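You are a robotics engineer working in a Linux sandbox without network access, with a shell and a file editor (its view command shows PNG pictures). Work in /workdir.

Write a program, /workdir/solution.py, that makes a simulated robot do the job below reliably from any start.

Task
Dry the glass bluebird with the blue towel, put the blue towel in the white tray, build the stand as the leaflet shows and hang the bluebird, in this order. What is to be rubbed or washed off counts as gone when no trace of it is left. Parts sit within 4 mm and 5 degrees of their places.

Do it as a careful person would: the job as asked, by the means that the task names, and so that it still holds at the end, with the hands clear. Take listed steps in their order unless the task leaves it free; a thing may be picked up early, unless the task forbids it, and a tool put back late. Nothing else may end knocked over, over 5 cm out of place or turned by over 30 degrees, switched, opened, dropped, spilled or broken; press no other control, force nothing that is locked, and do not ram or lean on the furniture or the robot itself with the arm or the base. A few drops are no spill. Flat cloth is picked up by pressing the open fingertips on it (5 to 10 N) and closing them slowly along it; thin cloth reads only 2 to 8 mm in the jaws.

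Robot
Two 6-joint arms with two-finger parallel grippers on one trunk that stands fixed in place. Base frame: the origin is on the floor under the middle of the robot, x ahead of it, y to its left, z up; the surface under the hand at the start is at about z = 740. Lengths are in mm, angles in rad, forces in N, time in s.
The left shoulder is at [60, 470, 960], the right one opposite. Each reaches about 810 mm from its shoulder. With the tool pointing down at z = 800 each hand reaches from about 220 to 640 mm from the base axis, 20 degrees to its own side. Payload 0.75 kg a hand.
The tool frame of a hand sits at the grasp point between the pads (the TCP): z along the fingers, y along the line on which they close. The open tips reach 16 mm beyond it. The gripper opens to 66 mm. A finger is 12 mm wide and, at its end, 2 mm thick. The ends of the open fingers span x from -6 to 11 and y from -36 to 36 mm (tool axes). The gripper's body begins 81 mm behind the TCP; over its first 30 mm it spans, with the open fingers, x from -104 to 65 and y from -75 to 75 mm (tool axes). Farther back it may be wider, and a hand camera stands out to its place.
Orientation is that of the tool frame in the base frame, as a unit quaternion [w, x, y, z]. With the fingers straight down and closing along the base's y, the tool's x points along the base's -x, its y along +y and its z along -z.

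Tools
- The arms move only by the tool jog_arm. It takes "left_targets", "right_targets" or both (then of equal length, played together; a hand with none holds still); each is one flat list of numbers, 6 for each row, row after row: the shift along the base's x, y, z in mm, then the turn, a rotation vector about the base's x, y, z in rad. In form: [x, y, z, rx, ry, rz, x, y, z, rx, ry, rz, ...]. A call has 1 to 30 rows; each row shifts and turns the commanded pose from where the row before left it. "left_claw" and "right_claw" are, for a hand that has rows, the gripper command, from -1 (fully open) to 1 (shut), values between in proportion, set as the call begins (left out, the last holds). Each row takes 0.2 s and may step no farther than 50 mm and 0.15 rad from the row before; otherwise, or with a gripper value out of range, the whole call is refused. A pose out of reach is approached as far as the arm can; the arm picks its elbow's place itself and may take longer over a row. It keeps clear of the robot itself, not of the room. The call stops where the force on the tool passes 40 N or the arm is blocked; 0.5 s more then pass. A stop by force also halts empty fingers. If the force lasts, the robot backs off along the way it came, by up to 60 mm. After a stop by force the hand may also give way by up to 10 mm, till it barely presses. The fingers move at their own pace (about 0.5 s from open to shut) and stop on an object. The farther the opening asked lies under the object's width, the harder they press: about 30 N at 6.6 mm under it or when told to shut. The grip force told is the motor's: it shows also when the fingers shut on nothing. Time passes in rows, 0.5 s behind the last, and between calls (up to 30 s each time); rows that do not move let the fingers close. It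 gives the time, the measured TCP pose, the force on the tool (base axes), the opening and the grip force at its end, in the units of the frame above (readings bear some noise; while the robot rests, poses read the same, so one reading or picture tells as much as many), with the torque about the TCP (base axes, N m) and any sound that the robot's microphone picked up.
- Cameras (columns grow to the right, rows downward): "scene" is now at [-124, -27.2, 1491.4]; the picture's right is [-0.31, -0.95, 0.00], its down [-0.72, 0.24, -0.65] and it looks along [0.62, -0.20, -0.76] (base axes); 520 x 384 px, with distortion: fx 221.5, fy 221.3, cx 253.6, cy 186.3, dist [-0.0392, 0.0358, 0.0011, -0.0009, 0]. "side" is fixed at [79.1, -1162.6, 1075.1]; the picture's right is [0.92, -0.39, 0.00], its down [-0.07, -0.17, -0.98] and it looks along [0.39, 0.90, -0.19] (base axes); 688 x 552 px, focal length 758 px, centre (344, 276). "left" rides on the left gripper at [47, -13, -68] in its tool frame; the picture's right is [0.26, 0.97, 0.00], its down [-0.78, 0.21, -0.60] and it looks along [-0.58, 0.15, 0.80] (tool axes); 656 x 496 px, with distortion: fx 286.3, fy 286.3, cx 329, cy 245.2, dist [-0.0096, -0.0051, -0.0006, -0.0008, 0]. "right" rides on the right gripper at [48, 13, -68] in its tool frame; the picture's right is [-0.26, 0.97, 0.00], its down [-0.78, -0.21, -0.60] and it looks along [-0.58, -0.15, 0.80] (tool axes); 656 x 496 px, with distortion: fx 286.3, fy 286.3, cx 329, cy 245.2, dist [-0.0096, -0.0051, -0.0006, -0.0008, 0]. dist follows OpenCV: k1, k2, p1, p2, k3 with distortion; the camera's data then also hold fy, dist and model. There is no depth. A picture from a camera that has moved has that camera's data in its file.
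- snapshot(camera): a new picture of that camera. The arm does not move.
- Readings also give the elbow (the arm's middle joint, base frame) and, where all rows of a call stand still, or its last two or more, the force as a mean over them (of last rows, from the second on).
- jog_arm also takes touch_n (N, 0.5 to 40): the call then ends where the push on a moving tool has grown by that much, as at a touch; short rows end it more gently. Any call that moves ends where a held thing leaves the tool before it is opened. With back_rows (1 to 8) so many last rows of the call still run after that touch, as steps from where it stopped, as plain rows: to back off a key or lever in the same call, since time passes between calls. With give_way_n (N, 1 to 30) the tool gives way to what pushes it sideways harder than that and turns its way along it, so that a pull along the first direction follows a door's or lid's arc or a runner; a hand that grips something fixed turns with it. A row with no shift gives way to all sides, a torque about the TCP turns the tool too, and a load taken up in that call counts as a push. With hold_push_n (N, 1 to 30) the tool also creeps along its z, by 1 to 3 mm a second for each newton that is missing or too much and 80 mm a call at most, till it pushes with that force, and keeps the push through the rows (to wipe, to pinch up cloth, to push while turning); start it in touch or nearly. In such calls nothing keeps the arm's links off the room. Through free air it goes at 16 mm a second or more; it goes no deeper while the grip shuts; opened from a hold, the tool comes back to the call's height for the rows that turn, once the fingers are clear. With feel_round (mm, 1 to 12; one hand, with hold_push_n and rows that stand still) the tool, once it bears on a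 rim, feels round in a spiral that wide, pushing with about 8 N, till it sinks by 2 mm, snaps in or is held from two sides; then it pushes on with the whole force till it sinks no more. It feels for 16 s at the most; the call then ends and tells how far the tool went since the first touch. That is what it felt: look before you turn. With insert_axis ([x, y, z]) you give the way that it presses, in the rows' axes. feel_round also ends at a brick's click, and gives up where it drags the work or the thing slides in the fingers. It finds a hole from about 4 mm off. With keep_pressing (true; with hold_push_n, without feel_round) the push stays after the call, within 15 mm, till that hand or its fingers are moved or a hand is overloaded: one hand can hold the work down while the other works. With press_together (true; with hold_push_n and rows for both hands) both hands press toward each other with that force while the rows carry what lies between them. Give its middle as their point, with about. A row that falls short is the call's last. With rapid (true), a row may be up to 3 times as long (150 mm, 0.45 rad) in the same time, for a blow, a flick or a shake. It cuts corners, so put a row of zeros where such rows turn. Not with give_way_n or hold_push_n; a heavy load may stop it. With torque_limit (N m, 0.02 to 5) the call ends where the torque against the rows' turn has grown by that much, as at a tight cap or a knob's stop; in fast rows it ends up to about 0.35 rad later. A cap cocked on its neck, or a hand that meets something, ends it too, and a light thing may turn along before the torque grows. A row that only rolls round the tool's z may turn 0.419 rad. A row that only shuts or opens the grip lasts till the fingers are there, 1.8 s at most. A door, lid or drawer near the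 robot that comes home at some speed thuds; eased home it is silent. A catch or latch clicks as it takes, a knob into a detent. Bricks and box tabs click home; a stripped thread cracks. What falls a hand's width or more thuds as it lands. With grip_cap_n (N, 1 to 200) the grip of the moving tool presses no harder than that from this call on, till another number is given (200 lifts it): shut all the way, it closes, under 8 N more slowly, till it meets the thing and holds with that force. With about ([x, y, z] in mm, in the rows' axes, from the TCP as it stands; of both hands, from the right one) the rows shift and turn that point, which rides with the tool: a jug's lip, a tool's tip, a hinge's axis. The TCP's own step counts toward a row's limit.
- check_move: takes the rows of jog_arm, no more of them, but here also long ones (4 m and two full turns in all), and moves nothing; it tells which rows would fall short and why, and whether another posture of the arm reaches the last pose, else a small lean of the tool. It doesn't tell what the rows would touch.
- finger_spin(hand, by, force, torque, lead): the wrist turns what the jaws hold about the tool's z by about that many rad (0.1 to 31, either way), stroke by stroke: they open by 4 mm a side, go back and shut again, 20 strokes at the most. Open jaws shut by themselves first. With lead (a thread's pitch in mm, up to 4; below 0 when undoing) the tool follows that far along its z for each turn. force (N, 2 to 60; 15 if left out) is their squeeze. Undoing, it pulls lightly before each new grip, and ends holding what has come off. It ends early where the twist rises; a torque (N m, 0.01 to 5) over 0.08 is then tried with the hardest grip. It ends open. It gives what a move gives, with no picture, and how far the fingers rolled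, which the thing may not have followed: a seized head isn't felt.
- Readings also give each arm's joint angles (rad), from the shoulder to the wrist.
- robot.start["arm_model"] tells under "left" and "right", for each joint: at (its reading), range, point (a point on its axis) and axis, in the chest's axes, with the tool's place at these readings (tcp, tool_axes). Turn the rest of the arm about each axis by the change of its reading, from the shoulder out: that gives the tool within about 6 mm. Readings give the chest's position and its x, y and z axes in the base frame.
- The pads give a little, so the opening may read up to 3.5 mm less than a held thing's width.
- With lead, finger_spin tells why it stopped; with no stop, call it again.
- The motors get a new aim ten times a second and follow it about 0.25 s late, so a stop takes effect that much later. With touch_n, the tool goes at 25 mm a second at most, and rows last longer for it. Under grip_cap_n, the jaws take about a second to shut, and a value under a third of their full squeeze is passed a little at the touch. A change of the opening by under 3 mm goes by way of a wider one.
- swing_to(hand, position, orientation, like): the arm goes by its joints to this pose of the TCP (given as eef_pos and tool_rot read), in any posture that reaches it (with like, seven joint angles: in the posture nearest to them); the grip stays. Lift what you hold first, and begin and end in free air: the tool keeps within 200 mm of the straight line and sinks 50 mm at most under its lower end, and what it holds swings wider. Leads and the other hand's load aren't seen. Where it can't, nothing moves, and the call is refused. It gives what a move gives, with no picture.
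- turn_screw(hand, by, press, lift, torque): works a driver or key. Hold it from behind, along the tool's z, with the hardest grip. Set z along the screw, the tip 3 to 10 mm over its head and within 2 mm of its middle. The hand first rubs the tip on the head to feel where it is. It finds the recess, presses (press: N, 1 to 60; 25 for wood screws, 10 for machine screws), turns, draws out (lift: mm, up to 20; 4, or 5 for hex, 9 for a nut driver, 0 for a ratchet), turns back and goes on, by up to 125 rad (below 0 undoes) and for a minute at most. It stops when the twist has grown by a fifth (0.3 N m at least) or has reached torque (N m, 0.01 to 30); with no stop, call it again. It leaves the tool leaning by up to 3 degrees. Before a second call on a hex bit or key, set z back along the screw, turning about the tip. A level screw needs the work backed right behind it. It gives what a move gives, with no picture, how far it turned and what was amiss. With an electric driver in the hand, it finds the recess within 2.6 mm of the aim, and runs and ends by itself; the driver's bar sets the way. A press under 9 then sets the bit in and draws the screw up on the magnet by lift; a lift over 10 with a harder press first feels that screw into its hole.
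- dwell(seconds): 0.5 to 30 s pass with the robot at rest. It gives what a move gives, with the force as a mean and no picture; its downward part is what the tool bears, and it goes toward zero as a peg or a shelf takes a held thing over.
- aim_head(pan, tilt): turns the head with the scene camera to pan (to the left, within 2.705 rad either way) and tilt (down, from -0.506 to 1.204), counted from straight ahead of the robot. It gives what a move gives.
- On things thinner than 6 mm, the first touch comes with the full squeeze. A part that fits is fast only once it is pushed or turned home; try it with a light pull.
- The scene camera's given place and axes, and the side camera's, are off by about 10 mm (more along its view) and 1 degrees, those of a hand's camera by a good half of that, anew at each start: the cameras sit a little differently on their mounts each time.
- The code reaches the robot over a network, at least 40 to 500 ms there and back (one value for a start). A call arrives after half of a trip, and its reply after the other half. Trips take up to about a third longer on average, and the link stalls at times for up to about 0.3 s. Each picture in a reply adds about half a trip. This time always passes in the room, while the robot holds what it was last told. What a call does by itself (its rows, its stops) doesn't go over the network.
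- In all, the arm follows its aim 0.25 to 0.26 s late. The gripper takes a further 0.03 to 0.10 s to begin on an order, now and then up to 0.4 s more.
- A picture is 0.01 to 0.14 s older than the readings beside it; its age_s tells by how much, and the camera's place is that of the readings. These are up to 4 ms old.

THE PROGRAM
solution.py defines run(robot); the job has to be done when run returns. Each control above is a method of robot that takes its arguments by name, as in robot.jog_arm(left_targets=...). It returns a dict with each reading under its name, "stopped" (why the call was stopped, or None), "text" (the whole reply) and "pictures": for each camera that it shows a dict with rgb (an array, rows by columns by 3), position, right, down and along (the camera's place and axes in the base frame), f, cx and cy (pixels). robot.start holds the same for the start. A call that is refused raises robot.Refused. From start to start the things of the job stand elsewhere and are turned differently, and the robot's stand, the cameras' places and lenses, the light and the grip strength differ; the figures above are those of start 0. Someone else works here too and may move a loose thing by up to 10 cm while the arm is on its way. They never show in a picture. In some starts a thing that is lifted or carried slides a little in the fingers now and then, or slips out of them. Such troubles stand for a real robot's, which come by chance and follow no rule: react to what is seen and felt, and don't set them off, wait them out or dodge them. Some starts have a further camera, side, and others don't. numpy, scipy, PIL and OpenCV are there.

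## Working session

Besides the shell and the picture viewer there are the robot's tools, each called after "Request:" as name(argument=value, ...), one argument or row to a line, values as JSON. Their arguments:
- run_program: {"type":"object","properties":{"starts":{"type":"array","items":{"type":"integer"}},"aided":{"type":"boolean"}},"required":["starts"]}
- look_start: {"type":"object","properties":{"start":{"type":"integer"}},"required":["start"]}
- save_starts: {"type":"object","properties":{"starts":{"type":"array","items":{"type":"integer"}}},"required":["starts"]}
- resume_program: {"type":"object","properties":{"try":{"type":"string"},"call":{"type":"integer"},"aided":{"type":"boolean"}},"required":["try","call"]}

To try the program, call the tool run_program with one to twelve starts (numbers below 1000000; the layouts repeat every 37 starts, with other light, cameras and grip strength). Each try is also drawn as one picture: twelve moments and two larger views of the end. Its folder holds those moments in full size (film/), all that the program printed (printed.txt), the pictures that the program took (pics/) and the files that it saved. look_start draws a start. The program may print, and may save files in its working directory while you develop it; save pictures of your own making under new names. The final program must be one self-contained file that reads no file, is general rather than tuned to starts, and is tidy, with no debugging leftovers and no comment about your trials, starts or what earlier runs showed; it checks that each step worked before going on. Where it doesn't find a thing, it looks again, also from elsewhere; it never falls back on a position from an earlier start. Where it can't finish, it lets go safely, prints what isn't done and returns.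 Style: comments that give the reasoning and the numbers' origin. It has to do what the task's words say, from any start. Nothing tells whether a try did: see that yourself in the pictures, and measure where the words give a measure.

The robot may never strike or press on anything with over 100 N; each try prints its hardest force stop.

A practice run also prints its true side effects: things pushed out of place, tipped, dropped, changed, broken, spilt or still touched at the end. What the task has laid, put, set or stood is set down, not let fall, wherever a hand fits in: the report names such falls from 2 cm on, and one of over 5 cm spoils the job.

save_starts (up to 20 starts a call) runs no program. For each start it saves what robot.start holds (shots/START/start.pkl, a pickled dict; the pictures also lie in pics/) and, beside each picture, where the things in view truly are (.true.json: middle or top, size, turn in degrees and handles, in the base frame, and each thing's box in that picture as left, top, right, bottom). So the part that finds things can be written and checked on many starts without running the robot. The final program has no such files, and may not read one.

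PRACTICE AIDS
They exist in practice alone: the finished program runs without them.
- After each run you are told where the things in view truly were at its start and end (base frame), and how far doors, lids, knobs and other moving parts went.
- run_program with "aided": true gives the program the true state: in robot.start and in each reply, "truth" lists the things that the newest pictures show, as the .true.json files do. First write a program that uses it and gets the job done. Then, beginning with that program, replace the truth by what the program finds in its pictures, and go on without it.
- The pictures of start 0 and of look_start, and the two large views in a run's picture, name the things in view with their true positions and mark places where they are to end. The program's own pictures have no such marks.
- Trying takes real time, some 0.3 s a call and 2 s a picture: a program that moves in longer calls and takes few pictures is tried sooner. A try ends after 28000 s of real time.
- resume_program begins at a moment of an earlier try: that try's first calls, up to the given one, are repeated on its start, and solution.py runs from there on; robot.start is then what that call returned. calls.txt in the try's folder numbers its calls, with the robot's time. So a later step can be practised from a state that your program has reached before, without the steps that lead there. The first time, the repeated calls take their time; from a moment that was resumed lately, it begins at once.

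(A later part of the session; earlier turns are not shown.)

```bash
cd /workdir && cat src/i_job.py
```

```text
# ----------------------------------------------------------------------------------------------
# The job
# ----------------------------------------------------------------------------------------------
# The way of the ring's middle in the hook's frame: from in front of the tip down into the dip.
RING_WAY = np.array([(0, -84, 8), (0, -54, 8), (0, -48, 8), (0, -40, 5.5), WIRE[2]])
# The panes' middles in an order that keeps the fingertips on the glass. They stay over the block
# too, for pressing on the overhang would tip the bird.
WIPE_TOUR = np.clip([PANES[k][1].mean(0) for k in (3, 0, 3, 1, 2, 5, 6, 13, 7, 8, 11, 12, 13, 10, 9, 4, 3)], (-30, -62, 0), (30, 48, 9))
WIPE_TOUR[1, 1] = 48
TOUCH_HEIGHT = 7.5  # of the fingertips over the block when they rest on the bird with the cloth between
# Dry panes stay under 0.045 and wet ones pass 0.1; the small head pane is mostly lead, which shines by itself.
WET = np.where(np.arange(len(PANES)) == 9, 0.16, 0.06)


def goals_of(name, stand):
    """Where a part may go, for a base at stand. The bar must not be held over its holes. The bird may
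    come with its tail forward, since it swings plumb by itself; it stays turned as it is hung, so that is
    a last resort. It faces the front, unless it has fallen on its face; the glass is the same from behind."""
    if name != "bird":
        return Goals(stand @ PARTS[name] @ kind_of(name).same, 0.0, (60 if name in RODS else 50) * EZ, 62 if name == "bar" else np.inf)
    swings = list(itertools.product((0, -0.2, 0.2), (0, 0.17), (np.eye(4), FACE_DOWN)))
    return Goals([stand @ PARTS["hook"] @ pose(WIRE[2], about(2, yaw) @ about(0, np.pi / 2 - lean)) @ pose(-RING) @ face
                  for yaw, lean, face in swings],
                 [15 * abs(yaw) + 4 * lean + 3 * (face is FACE_DOWN) for yaw, lean, face in swings], stand[:3, :3] @ (RING_WAY[0] - WIRE[2]))


def stand_up_to(name, stand):
    """The base and the parts that are in place before this one."""
    return [("base", stand)] + [(part, stand @ T) for part, T in itertools.takewhile(lambda item: item[0] != name, PARTS.items())]


def drags(starts, rng):
    """For each start (x, y, yaw) a random way to drag the base by one socket: straight, round and
    straight again. It is too heavy to lift, and turns about its far end like a trailer; 30 mm or
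    more of pull for each radian let the grip follow that. Returns the ends held and the ways."""
    n = len(starts)
    end, angle = rng.choice((-1, 1), n), rng.uniform(-2.2, 2.2, (n, 1))
    first, then, radius = (rng.uniform(low, 130, (n, 1)).clip(least) for low, least in ((-130, 0), (0, 0), (-50, 30)))
    angle *= rng.random((n, 1)) ** 0.4
    pulls = np.hstack([np.tile(part, count) / count for part, count in ((first, 6), (radius * np.abs(angle), 20), (then, 6))])
    yaws = starts[:, 2:] + angle * ramp(np.arange(33), 6, 26)
    ahead = end[:, None, None] * np.stack([np.cos(yaws), np.sin(yaws)], -1)
    tails = np.cumsum(np.concatenate([starts[:, None, :2] - 100 * ahead[:, :1], pulls[..., None] * ahead[:, 1:]], 1), 1)
    return end, np.concatenate([tails + 100 * ahead, yaws[..., None]], -1)


def socket_distance(states, end, side):
    """From a shoulder, seen from above."""
    sockets = states[..., :2] + SOCKET_X * np.asarray(end)[..., None] * np.stack([np.cos(states[..., 2]), np.sin(states[..., 2])], -1)
    return np.linalg.norm(sockets - SHOULDER[side][:2], axis=-1)


def planar(states):
    return pose(np.concatenate([states[..., :2], np.full(states.shape[:-1] + (1,), TABLE)], -1), about(2, states[..., 2]))


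class Job(Hands):
    site = np.eye(4)        # where the base has been set ready

    def tray_goals(self):
        """The towel's long side goes along the tray's."""
        return Goals([self.belief["tray"] @ pose((0, 0, 8), about(2, a)) for a in (-np.pi / 2, np.pi / 2)])

    def wipe(self, depth):
        belief = self.belief
        self.free_hands()
        if "towel" not in self.lost:        # a fallen towel may hide the bird
            self.locate("bird")
            if belief["bird"][2, 2] < 0.99:     # it has been tipped
                self.set_down(*self.fetch("bird", Goals([shifted(belief["block"], BLOCK_TOP * EZ)])))
        tour = at(belief["bird"], WIPE_TOUR * (1, 1, 0) + (TOUCH_HEIGHT - 4) * EZ)
        far = tour[np.linalg.norm(tour - SHOULDER["left"], axis=1).argmax()]
        turns = about(2, degrees(0, 360, 15))
        arm, _ = self.fetch("towel", Goals(pose(far + 4 * EZ, turns)))
        ways = self.tool_for(arm, pose(tour, turns[:, None]))
        turned = np.linalg.norm(turn_of(ways[:, 0, :3, :3] @ arm.tool[:3, :3].T), axis=1)
        way = ways[np.argmin(arm.strain(ways, 2, ("bird", "block"), 1.5).max(1) + 0.1 * turned)]
        self.go(arm, shifted(way[0], 70 * EZ), 35)
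        self.touching = True
        way = shifted(way, -depth * EZ)
        for strokes in (way[:1], way[1:], way[-2::-1]):
            arm.way_back = [shifted(strokes[-1], 70 * EZ)]
            arm.line(*strokes, speed=35)
        self.lift(arm, 70)
        self.put_by(arm, self.tray_goals())

    def wet_panes(self):
        """Looks at the bird closely from several sides. A lamp's reflection shows from one side only
        and a bead from all, so the views vote on each pane; one that none shows counts as wet."""
        self.locate("bird")
        views, wet, dry = [], np.zeros(len(PANES)), np.zeros(len(PANES))
        for _ in range(5):
            points = at(self.belief["bird"], grid((-45, 40), (-70, 0, 60), BIRD_FACE))
            for view in self.overview(points, 130, views, 1.5):
                views.append(view)
                if self.match(view, "bird", 4):
                    view.camera = self.belief[view.name]
                    reading = glints(view, self.belief["bird"])
                    wet, dry = wet + (reading >= WET), dry + (reading < WET)
            if np.all(np.maximum(wet, dry) >= 2):
                break
        return int(np.sum(wet >= dry))

    def dry_bird(self):
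        """Each further round presses harder: 5 mm under the touch gives some 6 N."""
        for depth in (5.0, 7.0, 8.0):
            self.attempt(self.wipe, depth)
            if not self.attempt(self.wet_panes):
                return
        print("Some panes of the bluebird still glint after three rounds of wiping.")

    def stow_towel(self):
        self.locate("tray")
        self.set_down(*self.fetch("towel", self.tray_goals()))
        self.locate("tray")
        self.locate("towel")
        if np.any(np.abs(at(inv(self.belief["tray"]), self.cloth)[:, :2]) > TRAY_HALF, axis=1).mean() > 0.04:
            raise Trouble("the towel hangs over the tray's rim")

    def footprints(self, *ignore):
        """Points along the outlines of all that the base could run into."""
        points = []
        for name in set(self.things()) - {"base", "bird", *RODS, *ignore}:
            for box in kind_of(name).solids:
                (hx, hy, hz), T = box.half, self.belief[name] @ box.frame
                points += [at(T, border(-hx, hx, -hy, hy, z, 12)) for z in (-hz, hz)[:1 + (name in ("hook", "bar"))]]
        return np.vstack(points)[:, :2].astype(np.float32)

    def slab_gaps(self, ways, points):
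        """The least gap between the slab and the points, or the front of the known table, along each way."""
        gaps = []
        for x, y, yaw in np.moveaxis(ways.astype(np.float32), 0, -1)[..., None]:
            c, s, dx, dy = np.cos(yaw), np.sin(yaw), points[:, 0] - x, points[:, 1] - y
            apart = np.maximum(np.abs(c * dx + s * dy) - 100, np.abs(c * dy - s * dx) - 45).min(1)
            gaps.append(np.minimum(apart, (x - 100 * np.abs(c) - 45 * np.abs(s))[:, 0] - self.low[0] + 10))
        return np.array(gaps).T

    def build_cost(self, stand, picks, limit=np.inf):
        """How well the hands could build the stand and hang the bird with the base at stand."""
        total = 3 * ramp(at(stand, RING_WAY[0])[0], 330, 250)       # glass is not carried near the table's front edge
        for name in ("bird", "hook", "bar", *RODS[::-1]):
            with self.without("base"), self.reserving(stand_up_to(name, stand)):
                total += self.choose(name, goals_of(name, stand), picks[name])[0]
            if total >= limit:
                return np.inf
        return total

    def drag_grasp(self, end, way):
        """The cost, arm and grasp for one drag."""
        grasps, options = KINDS["base"].grasps, []
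        which = np.flatnonzero(grasps.poses[:, 0, 3] * end > 0)
        for arm in self.arms:
            cost = grasps.costs[which] + 2 * self.failed["base"][grasps.hold[which]]
            worst = self.strains(arm, "base", planar(way[[0, -1]]), grasps.poses[which]).max(0)
            able = np.isfinite(worst)
            on_way = arm.strain(planar(way[4:-1:4])[:, None] @ grasps.poses[which[able]], 35, ("base",))
            worst[able] = np.maximum(worst[able], on_way.max(0, initial=0))
            options.append(((cost + worst).min(), arm, which[(cost + worst).argmin()]))
        return min(options, key=lambda option: option[0])

    def drag_plans(self):
        """Random plans of up to three drags that keep clear of things and within 700 mm of a shoulder,
        each as (cost, ends held, ways). They are grouped by where they lead, the cheapest first."""
        start, cells = vec(*self.belief["base"][:2, 3], yaw_of(self.belief["base"])), {}
        points = self.footprints()
        points = points[np.linalg.norm(points - start[:2], axis=1) < 380]
        least = min(12.0, self.slab_gaps(start[None, None], points)[0, 0] - 1)
        level = [(0.0, [], [])]
        for _ in range(3):
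            parents = [level[k] for k in self.rng.integers(len(level), size=2000)]
            ends, ways = drags(np.array([ways[-1][-1] if ways else start for _, _, ways in parents]), self.rng)
            gaps = self.slab_gaps(ways, points)
            far = np.min([np.maximum.accumulate(socket_distance(ways, ends[:, None], side), 1) for side in SHOULDER], 0)
            counts = np.logical_and.accumulate((gaps > least) & (far < 700), 1).sum(1)
            for (cost, before, earlier), end, way, gap, reach, count in zip(parents, ends, ways, gaps, far, counts):
                for n in range(count, 4, -4):
                    length = np.linalg.norm(np.diff(way[:n] * (1, 1, 100), axis=0), axis=1).sum()
                    own = 1.5 + length / 300 + 15 / (gap[3:n].min().clip(0) + 5) + 15 / (gap[n - 1].clip(0) + 5) + 2 * ramp(reach[n - 1], 590, 700)
                    if length > 20:
                        cell = tuple(np.round(vec(*way[n - 1, :2], wrap(way[n - 1, 2])) / (25, 25, 0.2)))
                        cells.setdefault(cell, []).append((cost + own, before + [end], earlier + [way[:n]]))
            cells = {cell: sorted(plans, key=lambda plan: plan[0])[:4] for cell, plans in cells.items()}
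            level = [plans[0] for plans in cells.values()] or level
        return list(cells.values())

    def plan_base(self, picks, limit):
        """The cheapest plan that ends in a place fit for building; None if none comes under the limit."""
        groups = self.drag_plans() if limit > 5 else []
        if not groups:
            return None
        # The whole cost takes long to reckon, so the places are first sorted by what asks most of them:
        # hanging the bird, and the right arm's reach to the farther socket.
        states = np.array([plans[0][2][-1][-1] for plans in groups])
        hung = planar(states) @ goals_of("bird", np.eye(4)).poses[0]
        with self.without("base"):
            hanging = [(self.strains(arm, "bird", hung, KINDS["bird"].grasps.holds[cheap]) + cost[cheap]).min(1)
                       for arm, (cost, _) in picks["bird"].items() for cheap in [np.argsort(cost)[:14]]]
        reaching = np.maximum(*[socket_distance(states, end, "right") for end in (-1, 1)])
        rank = [plans[0][0] for plans in groups] + np.min(hanging, 0) + np.maximum(reaching - 560, 0) / 15
        best, reckoned = None, 0
        for k in np.argsort(rank)[:min(200, np.isfinite(rank).sum())]:
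            for cost, ends, ways in groups[k]:
                cost += sum(0.5 * self.drag_grasp(end, way)[0] for end, way in zip(ends, ways))
                if cost < limit:
                    cost, reckoned = cost + self.build_cost(planar(ways[-1][-1]), picks, limit - cost), reckoned + 1
                    if cost < limit:
                        best, limit = (cost, ends, ways), cost
                    break
            if reckoned >= (24 if np.isfinite(limit) else 120):
                break
        return best

    def part_picks(self, name):
        """What each hold of a part costs each arm. The hook and the bar may be laid down on the way
        and taken anew, and whichever hinders the other is taken first."""
        with self.without(*{"bar": ["hook"], "hook": ["bar"]}.get(name, [])):
            picks = {arm: self.pick_costs(arm, name) for arm in self.arms}
            costs = self.relay(name, lambda arm, _: picks[arm][0])[1] if name in ("hook", "bar") else {arm: picks[arm][0] for arm in self.arms}
        if not np.isfinite(list(costs.values())).any():        # then it tells nothing about where to build
            costs = {arm: kind_of(name).grasps.hold_costs for arm in self.arms}
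        return {arm: (costs[arm], picks[arm][1]) for arm in self.arms}

    def drag(self, end, way):
        _, arm, k = self.drag_grasp(end, way)
        self.take(arm, "base", k)
        way = way[np.r_[True, np.any(np.diff(way, axis=0) != 0, axis=1)]]
        arm.line(*(planar(way[1:]) @ KINDS["base"].grasps.poses[k]), speed=70)
        self.recover()

    def set_aside(self, name, stand, keep_off=()):
        """Moves a loose part out of the way, to where it can later be taken for its place."""
        with self.reserving([*stand_up_to(name, stand), *keep_off]):
            stations = self.stations(name, goals_of(name, stand))
        self.set_down(*self.fetch(name, stations))

    def place_base(self):
        """The bird has to come from the name plate's side, so the base is turned and pulled to where
        the arms can work on it. After each drag it is looked at and the rest planned anew."""
        for _ in range(7):
            self.seek_lost()
            self.locate("base")
            picks = {name: self.part_picks(name) for name in ("bird", *PARTS)}
            here = self.build_cost(self.belief["base"], picks)
            plan = self.plan_base(picks, here - 1)
            loose_parts = [name for name in ("hook", "bar") if norm(self.belief[name][:3, 3] - self.belief["base"][:3, 3]) < 330]
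            with self.without(*loose_parts):
                cleared = self.plan_base(picks, (plan[0] if plan else here) - 2 * RELAY) if loose_parts else None
            if (plan or cleared) and any(arm.held for arm in self.arms):
                self.free_hands()
                continue
            if cleared:
                swept = np.vstack(cleared[2])
                in_way = [name for name in loose_parts if self.slab_gaps(swept[None], self.footprints(*set(self.things()) - {name})).min() < 25]
                for name in in_way:
                    self.set_aside(name, planar(swept[-1]), [("base", T @ pose((0, y, 0))) for T in planar(swept[::4]) for y in (-20, 20)])
                plan = cleared
            if plan is None:
                if np.isfinite(here):
                    self.site = self.belief["base"]
                    return
                raise Trouble("no place to build the stand was found")
            self.drag(plan[1][0], plan[2][0])
        raise Trouble("the base did not come to a place fit for building")

    def line_up(self, arm, joints, distance, limit=0.45):
        """The other hand looks till each joint (a point of the held thing, and the part that it meets)
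        is known to within limit across."""
        name = arm.held
        for point, target in joints:
            good = 0
            for _ in range(5):
                view = self.watch(arm.other, name, point, target, distance)
                if view is None:
                    continue
                seen = self.match_stand(view, name)
                good += target in seen and (name in seen or self.fit_hold(arm, view, 0.65))
                if good > (len(joints) == 1) and np.linalg.eigvalsh(self.belief.between(name, point, target)[:2, :2]).max() < limit ** 2:
                    break
            if not good:
                raise Trouble("the %s and the %s could not be seen together" % (name, target))

    def match_stand(self, view, held):
        """Matches all that has been built, then the held part; returns what was seen."""
        return [name for name in ("base", *filter(self.mounted, PARTS), held) if self.match(view, name)]

    def insert(self, arm, place, depth, joints, distance):
        """Puts the held part in and lets go. place(h) is its pose h above where it begins to enter."""
        name = arm.held
        self.go(arm, self.tool_for(arm, place(30)))
        self.check_hold(arm)
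        seated = self.tool_for(arm, place(-depth))
        arm.way_back, arm.way_on = [self.tool_for(arm, place(30))], [seated, seated @ BACK]
        arm.line(self.tool_for(arm, place(13)))
        self.line_up(arm, joints, distance)
        for height in (5, 2):
            arm.line(self.tool_for(arm, place(height)), speed=20)
            self.match_stand(arm.other.look(), name)

        def sunk():
            return -gap_between(place(0), self.belief[name])[2]

        # The command goes on past the mouth: a part that missed it stays behind and presses with a few newtons.
        self.touching = True
        arm.line(self.tool_for(arm, place(-8)), speed=15)
        if sunk() < 3.5:
            arm.send([arm.command] * 2, hold_push_n=8, feel_round=4, insert_axis=[0, 0, -1])
            if sunk() < 3.5:
                raise Trouble("the %s did not find its hole" % name)
        arm.line(self.tool_for(arm, place(-depth - 4)), speed=20)
        if sunk() < depth - 3:
            arm.press(12)
            if sunk() < depth - 9:
                raise Trouble("the %s sticks %.0f mm above its seat" % (name, depth - sunk()))
        # The fingers may have cocked it or met the stand; then it slides the last bit once they open.
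        T, spread, parent = SEATS[name]
        self.let_go(arm, T, spread + max(depth - sunk(), 0) * np.r_[EZ, 0, 0, 0], parent)

    def fit_rod(self, name):
        belief = self.belief
        arm, goal = self.fetch(name, goals_of(name, belief["base"]))
        goal = inv(belief["base"]) @ goal
        self.insert(arm, lambda h: belief["base"] @ shifted(goal, (SOCKET_TOP - SEAT + h) * EZ), SOCKET_TOP - SEAT, [(np.zeros(3), "base")], 140)

    def hook_hinders(self):
        """Whether the hook lies against the bar, or where the fingers have to go."""
        def least_cost():
            return min(self.pick_costs(arm, "bar")[0].min() for arm in self.arms)

        with self.without("hook"):
            unhindered = least_cost()
        return self.gap("hook", "bar") < 4 or least_cost() > unhindered + RELAY

    def fit_bar(self):
        belief = self.belief
        if not self.holder_of("bar") and "hook" not in self.lost and self.hook_hinders():
            self.set_aside("hook", belief["base"])
        arm, goal = self.fetch("bar", goals_of("bar", belief["base"]))
        flip = (inv(belief["base"]) @ goal)[:3, :3]

        def place(h):
            a, b = (at(belief[rod], (0, 0, ROD_LENGTH)) for rod in RODS)
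            return pose((a + b) / 2 + (BAR_HALF + h) * EZ, about(2, np.arctan2(b[1] - a[1], b[0] - a[0])) @ flip)

        self.insert(arm, place, ROD_LENGTH - ROD_SHOULDER, [(flip.T @ (PARTS[rod][0, 3], 0, -BAR_HALF), rod) for rod in RODS], 140)
        for rod in RODS:
            belief.loosen(rod, vec(0, 0, 0, 0.008, 0.008, 0))

    def fit_hook(self):
        belief = self.belief
        arm, _ = self.fetch("hook", goals_of("hook", belief["base"]))
        self.insert(arm, lambda h: belief["bar"] @ pose((0, 0, BAR_HALF + PEG + h)), PEG, [(-PEG * EZ, "bar")], 120)
        belief.loosen("bar", vec(1.5, 1.5, 0.1, 0.01, 0.001, 0.01))

    def hang_bird(self):
        belief = self.belief
        arm, goal = self.fetch("bird", goals_of("bird", belief["base"]))
        lean = (inv(belief["base"]) @ goal)[:3, :3]

        def tool(ring_place):
            return self.tool_for(arm, pose(at(belief["hook"], ring_place), belief["base"][:3, :3] @ lean) @ pose(-RING))

        self.go(arm, tool(RING_WAY[0]), speed=100)
        self.check_hold(arm)
        arm.way_back, arm.way_on = [arm.tool], [tool(WIRE[2] - 10 * EZ)]
        arm.line(tool(RING_WAY[1]))
        self.line_up(arm, [(RING, "hook")], 170, 0.8)
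        self.match_stand(arm.look(), "bird")
        arm.way_back = [tool(p) for p in RING_WAY[::-1]]
        for p in RING_WAY[2:]:
            arm.line(tool(p), speed=15)
        # Only a ring that is on the wire holds the hand up when that is sent 7 mm lower.
        self.touching = True
        arm.line(tool(WIRE[2] - (RING_DROP + 7) * EZ), speed=15)
        below = WIRE[2, 2] - at(inv(belief["hook"]), at(belief["bird"], RING))[2]
        if below > RING_DROP + 5:
            raise Trouble("the bluebird's ring missed the hook")
        arm.line(tool(WIRE[2] - (below - 0.5) * EZ), speed=15)
        seat, *rest = SEATS["bird"]
        self.let_go(arm, seat @ FACE_DOWN if lean[1, 2] > 0 else seat, *rest)

    def mounted(self, name):
        """Whether it is in its seat and, for the stand's parts, all the way down: they may be off by 4 mm."""
        T, _, parent = SEATS[name]
        return self.belief.parent[name] == parent and (name == "bird" or self.belief.value[name][2, 3] < T[2, 3] + 3)

    def mount(self, name):
        arm = self.holder_of(name)
        if arm:         # a try has failed: someone may have moved the base, or at the third time the hold is at fault
            arm.setbacks += 1
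            if name in RODS:
                self.pull_clear(arm)
            self.locate("base")
            if arm.setbacks >= 3:
                self.put_by(arm, goals_of(name, self.belief["base"]))
        if name == RODS[0] and norm(self.belief["base"][:3, 3] - self.site[:3, 3]) > 20:
            self.place_base()
        self.seek_lost()
        if not self.mounted(name):
            {"bar": self.fit_bar, "hook": self.fit_hook, "bird": self.hang_bird}.get(name, lambda: self.fit_rod(name))()
        self.locate(name)
        if not self.mounted(name):
            raise Trouble("the %s is not at its place" % name)

    def attempt(self, step, *arguments):
        """Each step takes up from whatever state it finds, so after a trouble it is simply begun again."""
        for tries_left in range(11, -1, -1):
            try:
                return step(*arguments)
            except (Trouble, np.linalg.LinAlgError) as trouble:
                print("Trouble:", trouble)
                self.recover()
                if not tries_left:
                    raise

    def withdraw(self):
        """Lays down whatever is still held and takes both hands clear."""
        for step, *arguments in ((self.free_hands,), (self.park, self.left), (self.park, self.right)):
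            try:
                step(*arguments)
            except Trouble as trouble:
                print("Withdrawing:", trouble)


def run(robot):
    job = Job(robot)
    steps = [("find the things", job.attempt, job.survey), ("dry the bluebird", job.dry_bird),
             ("put the towel in the tray", job.attempt, job.stow_towel), ("set the base ready", job.attempt, job.place_base),
             *[("fit the " + name, job.attempt, job.mount, name) for name in PARTS], ("hang the bluebird", job.attempt, job.mount, "bird")]
    for k, (_, step, *arguments) in enumerate(steps):
        try:
            step(*arguments)
        except Exception as reason:     # whatever it was, nothing may stay in the hands
            print("Not done: %s (%s)." % ("; ".join(title for title, *_ in steps[k:]), reason))
            break
    job.withdraw()
```

```bash
cd /workdir && cat src/h_hands.py
```

```text
# ----------------------------------------------------------------------------------------------
# Picking up, setting down and lining up
# ----------------------------------------------------------------------------------------------
BACK = pose((0, 0, -35))        # from a grasp to where the hand begins its straight way in
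RISE = 45.0                     # lifts an upright clear of its 32 mm deep hole
RELAY = 4.0                     # the cost of setting a thing down to take it anew


class Goals:
    """Poses that a thing may be brought to, each with a cost. It comes from lead away, and must be
    held within span of its origin."""

    def __init__(self, poses, costs=0.0, lead=RISE * EZ, span=np.inf):
        self.poses, self.costs, self.lead, self.span = np.reshape(poses, (-1, 4, 4)), np.zeros(len(poses)) + costs, lead, span


class Hands(Rig):
    def __init__(self, robot):
        super().__init__(robot)
        self.taken_from, self.draw = {}, 0
        self.failed = {name: np.zeros(len(kind_of(name).grasps.holds)) for name in ("towel", "base", *SEATS)}    # tries, for each hold

    def go(self, arm, T, margin=18.0, speed=180.0):
        """Travels to T; the other arm makes room if it must."""
        q = inverse(arm.side, T)
        if arm.room(q) < min(30, arm.room(q, ("other arm",)) - 1):
            self.park(arm.other)
        if not arm.travel(T, margin, speed):
            self.park(arm.other)
            if not any(arm.travel(T, less, speed) for less in (margin, margin / 2)):
                raise Trouble("no free way for the %s arm" % arm.side)

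    def strains(self, arm, name, places, grasps, slack=0.0, lead=RISE * EZ):
        """For each of the thing's places and each grasp, the strain there, backed off and lead away."""
        T = np.asarray(places)[:, None] @ grasps
        return arm.worst_strain([T, T @ BACK, shifted(T, lead)], kind_of(name).grasps.opening, (name,), slack)

    def grasp_poses(self, name):
        kind, place = kind_of(name), self.belief[name]
        return kind.grasps.over(place, max(TABLE, at(place, kind.corners)[:, 2].min()))

    def pick_costs(self, arm, name):
        """For each hold the least cost of taking the thing where it is, and the grasp that has it."""
        kind, place, (T, rise) = kind_of(name), self.belief[name], self.grasp_poses(name)
        grasps, starts = kind.grasps, shifted(T, BACK[2, 3] * kind.grasps.ways @ place[:3, :3].T)
        cost = grasps.costs + 0.3 * rise + arm.worst_strain([T, starts, shifted(T, RISE * EZ)], grasps.openings, (name, "towel"))
        boxes = self.obstacles((name, "table", "towel"))
        for share in (0.0, 0.5):        # the closing fingers must not catch anything else
            k = np.isfinite(cost)
            if k.any():
                openings = share * grasps.openings[k] + (1 - share) * grasps.widths[grasps.hold[k]]
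                cost[k] += np.where(clearance(moved_balls(T[k], finger_balls(openings)), boxes) > -0.3, 0, np.inf)
        k = np.isfinite(cost) & (grasps.slants > 0)
        if k.any():         # the thing must not swing into another as it is squared up
            before, after = moved_balls(place, kind.balls), moved_balls(T[k] @ inv(grasps.holds[grasps.hold[k]]), kind.balls)
            gaps = np.minimum(clearance(after, boxes), clearance((before + after) / 2, boxes))
            cost[k] += np.where(gaps > min(8, clearance(before, boxes) - 1), 0, np.inf)
        cost = cost.reshape(len(grasps.holds), -1)
        return cost.min(1) + 2 * self.failed[name], cost.argmin(1) + cost.shape[1] * np.arange(len(cost))

    def goal_costs(self, arm, name, goals, holds, slack=0.0):
        """For each goal and each hold."""
        cost = self.strains(arm, name, goals.poses, holds, slack, goals.lead) + goals.costs[:, None]
        return np.where(np.linalg.norm(holds[:, :3, 3], axis=1) < goals.span, cost, np.inf)

    def put_costs(self, arm, name, goals, which):
        """For each hold in which, the least cost of bringing the thing to a goal."""
        holds = kind_of(name).grasps.holds
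        cost = np.full(len(holds), np.inf)
        cost[which] = self.goal_costs(arm, name, goals, holds[which]).min(0, initial=np.inf)
        return cost

    def choose(self, name, goals, picks):
        """The cost, arm and grasp that best suit both the thing's present place and a goal. The
        dearer picks are only reckoned with if they might still win."""
        best, least = (np.inf, None, None), min(cost.min() for cost, _ in picks.values())
        for (low, high), arm in itertools.product(((0, least + 1), (least + 1, np.inf)), picks):
            cost, grasp = picks[arm]
            cost = cost + self.put_costs(arm, name, goals, (cost >= low) & (cost < min(high, best[0] - 0.5)))
            if cost.min() < best[0]:
                best = cost.min(), arm, grasp[cost.argmin()]
        return best

    def holder_of(self, name):
        return next((arm for arm in self.arms if arm.held == name), None)

    def free_places(self, name, drop=0.0):
        """Places to lay the thing down (drop over the table), and the cost of each. Half of them are chosen to
        suit the way it is held, or can be taken. The draw stays the same till it has proved of no use,
        so that a planned place comes up again."""
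        kind, n, rng, holder = kind_of(name), 9000, np.random.default_rng(self.draw), self.holder_of(name)
        home, soft = self.taken_from[name] if holder else self.belief[name], name == "towel"
        near = np.linspace(0, 1, n)[:, None] ** 1.5 * rng.normal(size=(n, 3)) * (200, 200, 1 if soft else 6)
        spots = home[:2, 3] + near[:, :2]
        if not soft:        # a part may have to go far, for the other arm to take it
            spots[n // 2:] = rng.uniform(self.low, self.high, (n // 2, 2))
        places = pose(np.c_[spots, np.full(n, TABLE + drop)], about(2, yaw_of(home) + near[:, 2]))
        places = places @ rng.choice(kind.rests, n) @ rng.choice(kind.same, n)
        corners, luck = at(places, kind.corners)[..., :2], 12 * rng.random(n)
        gaps = np.full(n, -np.inf)
        inside = np.all((corners > self.low - 5) & (corners < np.minimum(self.high + 5, (680, 1e4))), (1, 2))
        if inside.any():
            gaps[inside] = clearance(moved_balls(places[inside], kind.balls), self.obstacles((name, "table")))
        order = np.argsort(luck - np.minimum(gaps, 30))
        cells = np.round(np.c_[places[order, :2, 3] / 15, 2.4 * places[order, :3, :3].reshape(-1, 9)])
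        order = order[np.sort(np.unique(cells, axis=0, return_index=True)[1])[:1000]]       # one of each that are much alike
        order, suits = order[gaps[order] > (-6 if soft else 8)], []
        for arm in [holder] if holder else self.arms:
            if holder:
                holds = inv(self.belief.value[name])[None]
            else:
                cost = self.pick_costs(arm, name)[0]
                holds = kind.grasps.holds[np.argsort(cost)[:min(10, np.isfinite(cost).sum())]]
            suits.append(np.isfinite(self.strains(arm, name, places[order], holds, 1.5 if holder else 0.0)).any(1))
        half = {"towel": 30, "hook": 350}.get(name, 100)      # the hook has many ways to lie
        order = np.union1d(order[:half], order[np.any(suits, 0)][:half])
        places, fees = places[order], RELAY + 8 / (gaps[order] + 10)
        if name == "bird":      # the table may be too full for it, but there is its block
            turns = np.repeat(degrees(-180, 180, 30), len(kind.rests))
            on_block = self.belief["block"] @ pose((BLOCK_TOP + drop) * EZ, about(2, turns)) @ np.resize(kind.rests, (len(turns), 4, 4))
            places, fees = np.concatenate([places, on_block]), np.r_[fees, RELAY + 0.2 * np.abs(turns)]
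        return places, fees

    def relay(self, name, costs):
        """costs(arm, holds wanted) is what each hold costs at one end of the thing's way. Returns
        the free places with their costs from that end, and the holds' costs with up to two of these
        places in between."""
        grasps, (places, fees) = kind_of(name).grasps, self.free_places(name)
        steps = {arm: self.strains(arm, name, places, grasps.holds) for arm in self.arms}
        costs = {arm: costs(arm, np.isfinite(steps[arm]).any(0)) for arm in self.arms}
        for _ in range(2):
            value = fees + np.min([(steps[arm] + costs[arm]).min(1) for arm in self.arms], 0)
            costs = {arm: np.minimum(costs[arm], grasps.hold_costs + (steps[arm] + value[:, None]).min(0, initial=np.inf)) for arm in self.arms}
        return Goals(places[np.isfinite(value)], value[np.isfinite(value)]), costs

    def stations(self, name, goals):
        """Free places, each with the cost of going on from there to the goals."""
        return self.relay(name, lambda arm, wanted: kind_of(name).grasps.hold_costs + self.put_costs(arm, name, goals, wanted))[0]

    def best_goal(self, arm, goals):
        """The goal that suits the way the thing is really held, or None."""
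        cost = self.goal_costs(arm, arm.held, goals, inv(self.belief.value[arm.held])[None], 1.5)[:, 0]
        return goals.poses[cost.argmin()] if np.isfinite(cost).any() else None

    def free_hands(self, keep=None):
        for arm in self.arms:
            if arm.held and arm.held != keep:
                self.put_by(arm, Goals([self.taken_from[arm.held]]))

    def check_neighbours(self, name):
        """A falling thing or a groping hand may have pushed the tray or the base."""
        for other in ("tray", "base"):
            if self.gap(name, other) < 45:
                self.belief.loosen(other, lying(10, 0.08))
                self.locate(other)

    def seek_lost(self):
        """What has fallen may lie in anything's way. If it is not found it may be covered, and is sought again later."""
        for name in sorted(self.lost):
            with contextlib.suppress(Trouble):
                self.locate(name)

    def best_pick(self, name, goals, stations):
        """As choose, but if need be by way of the stations, which are only reckoned when they are called for."""
        picks = {arm: self.pick_costs(arm, name) for arm in self.arms}
        best = self.choose(name, goals, picks)
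        return best if best[0] <= 2 * RELAY else min(best, self.choose(name, stations(), picks), key=lambda option: option[0])

    def pushes(self, name):
        """Straight pushes by the shut fingertips through the middle of a thing on the table, which keep it
        clear of all else. Each is (cost, arm, the tool's first and last pose, the thing's shift)."""
        kind, place, others = kind_of(name), self.belief[name], self.obstacles((name, "table"))
        boxes, balls, corners = [box.moved(place) for box in kind.solids], moved_balls(place, kind.balls), at(place, kind.corners)
        middle = np.average([box.frame[:3, 3] for box in boxes], 0, [box.half.prod() for box in boxes])
        along = np.linalg.svd((corners - corners.mean(0))[:, :2])[2][0]
        tips = pose(R=tool_axes(*self.rng.uniform((-np.pi, 0, -np.pi), (np.pi, 0.9, np.pi), (400, 3)).T)) @ pose((-PAD_X, 0, -16))
        fingers = moved_balls(tips, finger_balls(0.0))
        tips = shifted(tips, np.outer(max(TABLE + 1.5, middle[2] - 4) - (fingers[..., 2] - fingers[..., 3]).min(1), EZ))
        for angle, length in itertools.product(degrees(0, 360, 15), (35, 65, 100)):
            way = heading(np.arctan2(along[1], along[0]) + angle)
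            behind = 150 - min(box.entry(middle - 150 * way, way, 2.0) for box in boxes)
            passed = moved_balls(shifted(place, np.outer((0.3, 0.6, 1), length * way)), kind.balls)
            near_edge = (corners + length * way)[:, 0].min() < min(self.low[0], corners[:, 0].min()) - 5
            if not np.isfinite(behind) or near_edge or clearance(passed, others).min() < min(3, clearance(balls, others) - 1):
                continue
            # The fingertips come down 12 mm behind the thing, and meet it with their edge some 4 mm from their middle.
            first, last = (shifted(tips, middle * (1, 1, 0) + (ahead - behind) * way) for ahead in (-12, length - 2))
            for arm in self.arms:
                cost = np.maximum(arm.worst_strain([first, shifted(first, RISE * EZ)], 0.0),
                                  arm.worst_strain([last, (first + last) / 2, shifted(last, RISE * EZ)], 0.0, (name,)))
                if np.isfinite(cost).any():
                    yield cost.min(), arm, first[cost.argmin()], last[cost.argmin()], length * way

    def push_free(self, name, goals, stations):
        """A part that lies against another leaves no room for a finger, so it is pushed along the table
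        to where it can be taken. Tells whether there was such a push."""
        belief, place, options = self.belief, self.belief[name], []
        if name == "towel" or belief.parent[name] or at(place, kind_of(name).corners)[:, 2].min() > TABLE + 5:
            return False
        for cost, *push, shift in sorted(self.pushes(name), key=lambda push: push[0])[:16]:
            belief.value[name] = shifted(place, shift)
            options.append((cost + self.best_pick(name, goals, stations)[0], *push, shift))
        belief.value[name] = place
        if not any(np.isfinite(option[0]) for option in options):
            return False
        _, arm, first, last, shift = min(options, key=lambda option: option[0])
        self.go(arm, shifted(first, RISE * EZ))
        if not self.spot([arm.look()], name, whole=False) or norm(belief[name][:3, 3] - place[:3, 3]) > 10:
            raise Trouble("the %s is not where it was" % name)
        first, last = (shifted(T, belief[name][:3, 3] - place[:3, 3]) for T in (first, last))
        arm.jaws(0)
        arm.way_back = [arm.tool]
        arm.line(shifted(first, 6 * EZ), first, speed=30)
        arm.way_back, self.touching = [shifted((first + last) / 2, RISE * EZ)], True
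        belief.value[name] = shifted(belief[name], shift)
        self.lose(name)
        arm.line(last, speed=25)
        arm.line(shifted(last, 3 * EZ - 5 * unit(shift)), shifted(last, RISE * EZ - 5 * unit(shift)))
        self.touching = False
        return True

    def fetch(self, name, goals):
        """Gets the thing into a hand so that it can go to one of the goals, if need be by laying it
        down on the way. Returns the arm and that goal."""
        self.free_hands(name)
        for _ in range(8):
            arm = self.holder_of(name)
            if arm:
                goal = self.best_goal(arm, goals)
                if goal is not None:
                    return arm, goal
                self.put_by(arm, goals)
            self.locate(name)
            if name in self.strayed or self.failed[name].any():
                self.check_neighbours(name)
            stations = functools.cache(lambda: self.stations(name, goals))
            cost, arm, k = self.best_pick(name, goals, stations)
            if np.isfinite(cost):
                self.take(arm, name, k)
            elif not self.push_free(name, goals, stations):
                break
        self.draw += 1
        raise Trouble("no hand can get a fitting hold of the %s" % name)

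    def take(self, arm, name, k):
        """Takes the thing with its grasp k. A hold that fails is less likely to be chosen again."""
        hold, self.taken_from[name] = kind_of(name).grasps.hold[k], self.belief[name]
        G = inv(self.belief[name]) @ self.grasp_poses(name)[0][k]
        self.failed[name][hold] += 1
        if name == "towel":
            self.pinch(arm, G)
        else:
            self.reach_for(arm, name, G, k)
            self.grip(arm, name, k)
        self.failed[name][hold] -= 1

    def reach_for(self, arm, name, G, k):
        """Brings the open hand to G in the thing's frame, looking at the thing at each stage."""
        belief, grasps, planned = self.belief, kind_of(name).grasps, self.belief[name]
        start, close, brink = (shifted(G, back * grasps.ways[k]) for back in (BACK[2, 3], -18, -6))
        arm.jaws(grasps.openings[k])
        self.go(arm, planned @ start)
        arm.way_back = [arm.tool]
        for stage in (close, G):
            if not self.spot([arm.look()], name, whole=False):
                raise Trouble("the %s is not where it was" % name)
            change = gap_between(planned @ G, belief[name] @ G)
            if norm(change[:3]) > 15 or norm(change[3:]) > 0.25:
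                raise Trouble("the %s has been moved" % name)
            if stage is G:      # a short last step ends truer than a long one
                if arm.miss(belief[name] @ close) > grasps.openings[k] / 10:
                    arm.settle(belief[name] @ close, 1.2)
                arm.line(belief[name] @ brink, speed=30)
            arm.line(belief[name] @ stage, speed=30)
        fit = self.edge_fit([arm.look()], name)
        if not self.trusted(fit) and fit.count > 30 and fit.share < 0.3:
            raise Trouble("the %s has shifted under the fingers" % name)
        if arm.miss(belief[name] @ G) > 0.8:
            arm.settle(belief[name] @ G)

    def grip(self, arm, name, k):
        """Shuts the jaws, and lifts the thing unless it is the base."""
        belief, grasps, place, tool = self.belief, kind_of(name).grasps, self.belief[name], arm.tool
        width, slant, seated = grasps.widths[grasps.hold[k]], grasps.slants[k], belief.parent[name]
        self.touching = True
        if name == "bird" and grasps.hold_costs[grasps.hold[k]] > 1:
            arm.press(2)        # in any but its best holds the fingertips ride over the 5 mm rim unless they are right down
            tool = arm.tool
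        else:
            arm.rest()
        off = gap_between(np.eye(4), inv(tool) @ place @ grasps.poses[k]) * (1, 0, 1, 0, 1, 0)     # the pads square it up
        if slant:       # under so low a cap the jaws close slowly, and the thing swings round gently
            arm.jaws(0, grip_cap_n=6)
        arm.jaws(0, grip_cap_n=200)
        if not -4.0 < arm.opening - width < 1.9:
            raise Trouble("the jaws read %.1f mm on the %s" % (arm.opening, name))
        held = nudged(np.eye(4), off) @ inv(grasps.holds[grasps.hold[k]])
        belief.put(name, held, spread_about(vec(1.5, 0.2, 1.5, 0, 0.04, 0) + (0.012 + 0.5 * slant) * vec(8, 0, 8, 1, 0.3, 1), held[:3, 3]), arm.side)
        arm.held, arm.least_gap, arm.setbacks = name, max(width - 8, 1.0), 0
        if name != "base":
            self.lift(arm, RISE)
            if seated and name in RODS:
                self.pull_clear(arm)
            elif not self.check_hold(arm) and not seated:
                self.touching = True
                arm.line(tool, speed=25)
                self.let_go(arm, place, loose(5, 0.1))
                raise Trouble("the %s did not sit in the jaws as it should" % name)

    def lift(self, arm, height):
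        arm.way_back = [shifted(arm.tool, height * EZ)]
        arm.line(shifted(arm.tool, 10 * EZ), speed=20)
        arm.line(*arm.way_back)
        self.touching = False

    def pinch(self, arm, G):
        """The open fingertips press on the cloth with 8 N, a little more after each failure, and close
        along it in steps. A failure also heaps it up, so that less of it lies where it seemed to from afar."""
        belief, tries, pressing = self.belief, self.failed["towel"].sum(), False
        arm.jaws(66)
        self.go(arm, shifted(belief["towel"] @ G, 60 * EZ))
        sight, = self.sights([arm.look()], "towel")
        blue, seen = sight.read(self.cloth, sight.view.colours["blue"] + sight.view.colours["navy"])
        if np.sum(seen & (blue < 0.2)) > 0.15 * (1 + tries) * seen.sum():
            raise Trouble("the towel is not where it was")
        arm.way_back, self.touching = [arm.tool], True
        arm.line(shifted(belief["towel"] @ G, -4 * EZ))
        for opening in (50, 35, 20, 8, 0):
            for _ in range(0 if pressing else 2):       # the first push takes up what gap is left, the second sets the force
                arm.press(min(7 + tries, 10))
            try:
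                arm.jaws(opening)
                pressing = True
            except Trouble:     # a fold that leaves a pad stops the call, and that takes the push off
                pressing = False
        if arm.opening < 0.8:
            raise Trouble("the fingers shut on no cloth")
        belief.put("towel", inv(G), loose(5, 0.1), arm.side)
        arm.held, arm.least_gap = "towel", 0.6
        self.lift(arm, 70)

    def check_hold(self, arm):
        """Sees anew how the thing sits between the pads. A hand's own camera sees neither end of an
        upright, so the other hand looks at that, best along the line about which it swings."""
        name = arm.held
        if name not in RODS:
            return self.fit_hold(arm, arm.look())
        arm.way_on = [shifted(arm.tool, rise * EZ) for rise in (-60, 50)]
        view = self.view(arm.other, at(self.belief[name], np.outer(np.linspace(0, ROD_LENGTH, 5), EZ)), 220,
                         lambda lines: np.abs(unit(lines) @ arm.tool[:3, 1]) - 4 * np.abs(unit(lines)[:, 2] - 0.3), (name,))
        return view is None or self.fit_hold(arm, view)

    def fit_hold(self, arm, view, share=0.45):
        """Tries the ways in which the held thing may have slid or turned. Each has a handicap, so
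        that the likelier one wins a near tie."""
        name, belief, options = arm.held, self.belief, []
        before, held = belief.state(), belief.value[name]
        near, far, askew = (spread_about(vec(slide, across, slide, tip, swing, tip), held[:3, 3])
                            for slide, across, swing, tip in ((2.5, 0.1, 0.04, 0.005), (9, 0.1, 0.15, 0.005), (4, 2, 0.1, 0.12)))
        guesses = [(held, near, 3, 0.0), (held, far, 16, 0.12), (held, askew, 16, 0.2)]
        if name in RODS:
            guesses += [(held @ pose(slide * EZ), near, 2, 0.08) for slide in range(-80, 81, 8)]
        if name == "bar":
            guesses.append((held @ KINDS["bar"].twins[1], far, 8, 0.05))
        for T, spread, tries, handicap in guesses:
            belief.restore(before)
            belief.value[name] = T
            belief.loosen(name, spread)
            fit = self.edge_fit([view], name, tries)
            if not options or fit.share > max(0.55, share, options[0][1].share + handicap / 3):
                options.append((fit.score - handicap * fit.count, fit, belief.state()))
        _, fit, state = max(options, key=lambda option: option[0])
        belief.restore(state)
        return self.trusted(fit, share)

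    def pull_clear(self, arm):
        """An upright that has slid in the jaws may still have its foot in a hole; it is then lifted farther."""
        name = arm.held
        for _ in range(3):
            self.check_hold(arm)
            sunk = TABLE + SOCKET_TOP - at(self.belief[name], kind_of(name).corners)[:, 2].min()
            if sunk < -3:
                break
            self.lift(arm, sunk + 18)

    def tool_for(self, arm, place):
        """The tool pose that puts the held thing at place."""
        return place @ inv(self.belief.value[arm.held])

    def let_go(self, arm, T, spread, parent=None):
        """Opens the jaws and backs off; the thing is then taken to be at T in the parent's frame.
        From a hanging bird they open fully, or the finger in its notch would drag it round."""
        name, arm.held = arm.held, None
        self.belief.put(name, T, spread, parent)
        arm.way_back = [shifted(arm.tool, 60 * EZ) if name == "towel" else arm.tool @ BACK]
        arm.rest()
        arm.jaws(66 if parent == "hook" else min(arm.opening + kind_of(name).grasps.play - 2, 66))
        arm.line(*arm.way_back)
        self.touching, arm.way_on = False, []

    def set_down(self, arm, place):
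        name = arm.held
        self.go(arm, self.tool_for(arm, shifted(place, (70 if name == "towel" else RISE) * EZ)), 35 if name == "towel" else 18)
        if name != "towel":
            self.check_hold(arm)
        arm.way_back = [arm.tool]
        arm.line(self.tool_for(arm, shifted(place, 5 * EZ)))
        self.touching = True
        arm.line(self.tool_for(arm, shifted(place, -1.5 * EZ)), speed=15)
        self.let_go(arm, place, loose(3, 0.12) if name == "hook" else lying(4, 0.08))
        self.note(name)

    def put_by(self, arm, goals):
        """Lays the held thing on the table, where it can best be taken on to the goals. If the
        fingertips would meet the table first, it is let go a few millimetres above it."""
        name = arm.held
        place = self.best_goal(arm, self.stations(name, goals))
        if place is not None:
            return self.set_down(arm, place)
        for drop in (0, 4, 9, 16):
            place = self.best_goal(arm, Goals(*self.free_places(name, drop)))
            if place is not None:
                self.set_down(arm, place)
                return self.lose(name)
        self.draw += 1
        raise Trouble("there is no free place for the %s" % name)

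    def watch(self, watcher, name, point, target, distance):
        """Takes the watcher to where it learns most about how a point of one thing lies to the target."""
        known = np.linalg.inv(self.belief.between(name, point, target) + 0.01 * np.eye(3))

        def worth(lines):       # from 17 to 45 degrees up: flatter hides the holes, steeper the part's end
            e, blur = unit(lines), 0.1 + 0.0012 * np.linalg.norm(lines, axis=1)
            left = np.linalg.inv(known + (np.eye(3) - e[:, :, None] * e[:, None, :]) / blur[:, None, None] ** 2)
            slope = np.maximum(0.3 - e[:, 2], e[:, 2] - 0.7).clip(0)
            if name == "bird":      # edge on, it shows no panes
                slope += (0.35 - np.abs(e @ self.belief[name][:3, 2])).clip(0)
            return -0.8 * np.log(left[:, 0, 0] + left[:, 1, 1] + 0.3 * left[:, 2, 2]) - 8 * slope

        spots = at(self.belief[name], point) + np.vstack([np.zeros(3), 18 * np.eye(3), -18 * np.eye(3)])
        return self.view(watcher, spots, distance, worth, (target, name))

    def recover(self):
        """Takes the hands out of touch the way they came."""
        for arm in self.arms:
            way, arm.way_back, arm.way_on = arm.way_back, [], []
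            try:
                if arm.held == "base":
                    self.let_go(arm, flat(*self.belief["base"][:2, 3], yaw_of(self.belief["base"])), lying(8, 0.12))
                elif way:
                    if not arm.held and (arm.value("grasp_force") > 3 or arm.opening < 10):     # a fold of cloth gives no force
                        arm.jaws(min(arm.opening + 14, 66))
                    arm.line(*way, speed=30)
                    self.touching = False
                    arm.settle(way[-1], 3.0)
            except Trouble as trouble:
                print("Backing off:", trouble)
        self.touching = False
```

```bash
cd /workdir && sed -n 1,60p src/f_arm.py && grep -n "robot.start\|self.last\b" src/*.py | head -20
```

```text
# ----------------------------------------------------------------------------------------------
# The arms. All poses given to an Arm are true ones; it turns them into commands.
# ----------------------------------------------------------------------------------------------
# A joint stays put until its command leads by the edge of a friction band: LAG_WIDTH to either
# side of a middle that gravity shifts by LAG_SAG for each 300 mm of the joint's lever. Both were
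# measured in slow steps to and fro; they may be off by a third, and are learnt on the way.
LAG_WIDTH = vec(0.002, 0.011, 0.006, 0.002, 0.003, 0.002)
LAG_SAG = vec(0, 0.011, 0.005, 0.012, 0.004, 0)
LAG_LOCAL = vec(0.0015, 0.004, 0.003, 0.003, 0.003, 0.002)      # what that leaves open at one posture
STIFFNESS = vec(150, 220, 300, 45, 100, 20)                     # N m for each radian of lead, from pressing on the table
SEEN_STEP = vec(0.0011, 0.0011, 0.0013, 0.003, 0.002, 0.004)    # a smaller change is lost in the encoders' steps


def arm_jacobian(side, q):
    T = forward(side, q + 1e-4 * np.vstack([np.zeros(6), np.eye(6)]))[0]
    return np.c_[T[1:, :3, 3] - T[0, :3, 3], turn_of(T[1:, :3, :3] @ T[0, :3, :3].T)].T / 1e-4


class Lag:
    """A Kalman filter on how far the commands lead the joints. Its state: the error of the tracked
    command (the robot never tells it), then for each joint the sag, the width and both edges' rest."""

    def __init__(self, side):
        self.side = side
        self.x = np.r_[np.zeros(6), LAG_SAG, LAG_WIDTH, np.zeros(12)]
        self.P = np.diag(np.r_[np.zeros(6), 0.3 * LAG_SAG, 0.3 * LAG_WIDTH, LAG_LOCAL, LAG_LOCAL] ** 2)

    def lose_command(self, creep):
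        self.P[:6], self.P[:, :6] = 0, 0
        self.P[:6, :6] = np.diag((loose(6.0, 0.012) + creep * np.r_[EZ, 0, 0, 0]) ** 2)

    def rows(self, q, push):
        J = arm_jacobian(self.side, q)
        frame = np.eye(6)
        frame[3:, 3:] = forward(self.side, q)[0][:3, :3]
        return np.hstack([-np.linalg.solve(J, frame)] + [np.diag(d) for d in (J[2] / 300, push, (1 + push) / 2, (1 - push) / 2)])

    def lead(self, q, push):
        return self.rows(q, push) @ self.x

    def learn(self, q, push, lead, which, way):
        """Takes in the leads of the joints that slid; returns the tracked command's correction."""
        keep = np.exp(-0.02 - way / 0.4)
        self.x[18:] *= keep
        self.P[18:] *= keep
        self.P[:, 18:] *= keep
        self.P[18:, 18:] += np.diag(np.tile(LAG_LOCAL, 2) ** 2) * (1 - keep ** 2)
        H = self.rows(q, push)[which]
        noise = (0.5 * SEEN_STEP + min(way, 0.3) * 0.008)[which]        # a fast joint coasts into its band
        gain = self.P @ H.T @ np.linalg.inv(H @ self.P @ H.T + np.diag(noise ** 2))
        self.x += gain @ np.clip(lead[which] - H @ self.x, -0.06, 0.06)
        self.P -= gain @ H @ self.P
        error, self.x[:6] = self.x[:6].copy(), 0
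        return error


class Arm:
    def __init__(self, rig, side):
        self.rig, self.side, self.belief = rig, side, rig.belief
src/a_geom.py:138:# Arm kinematics. The link lengths and joint ranges are those of robot.start["arm_model"].
src/g_rig.py:37:        self.robot, self.last = robot, robot.start
src/g_rig.py:44:        self.last = getattr(self.robot, name)(**arguments)
src/g_rig.py:49:        return self.last
```

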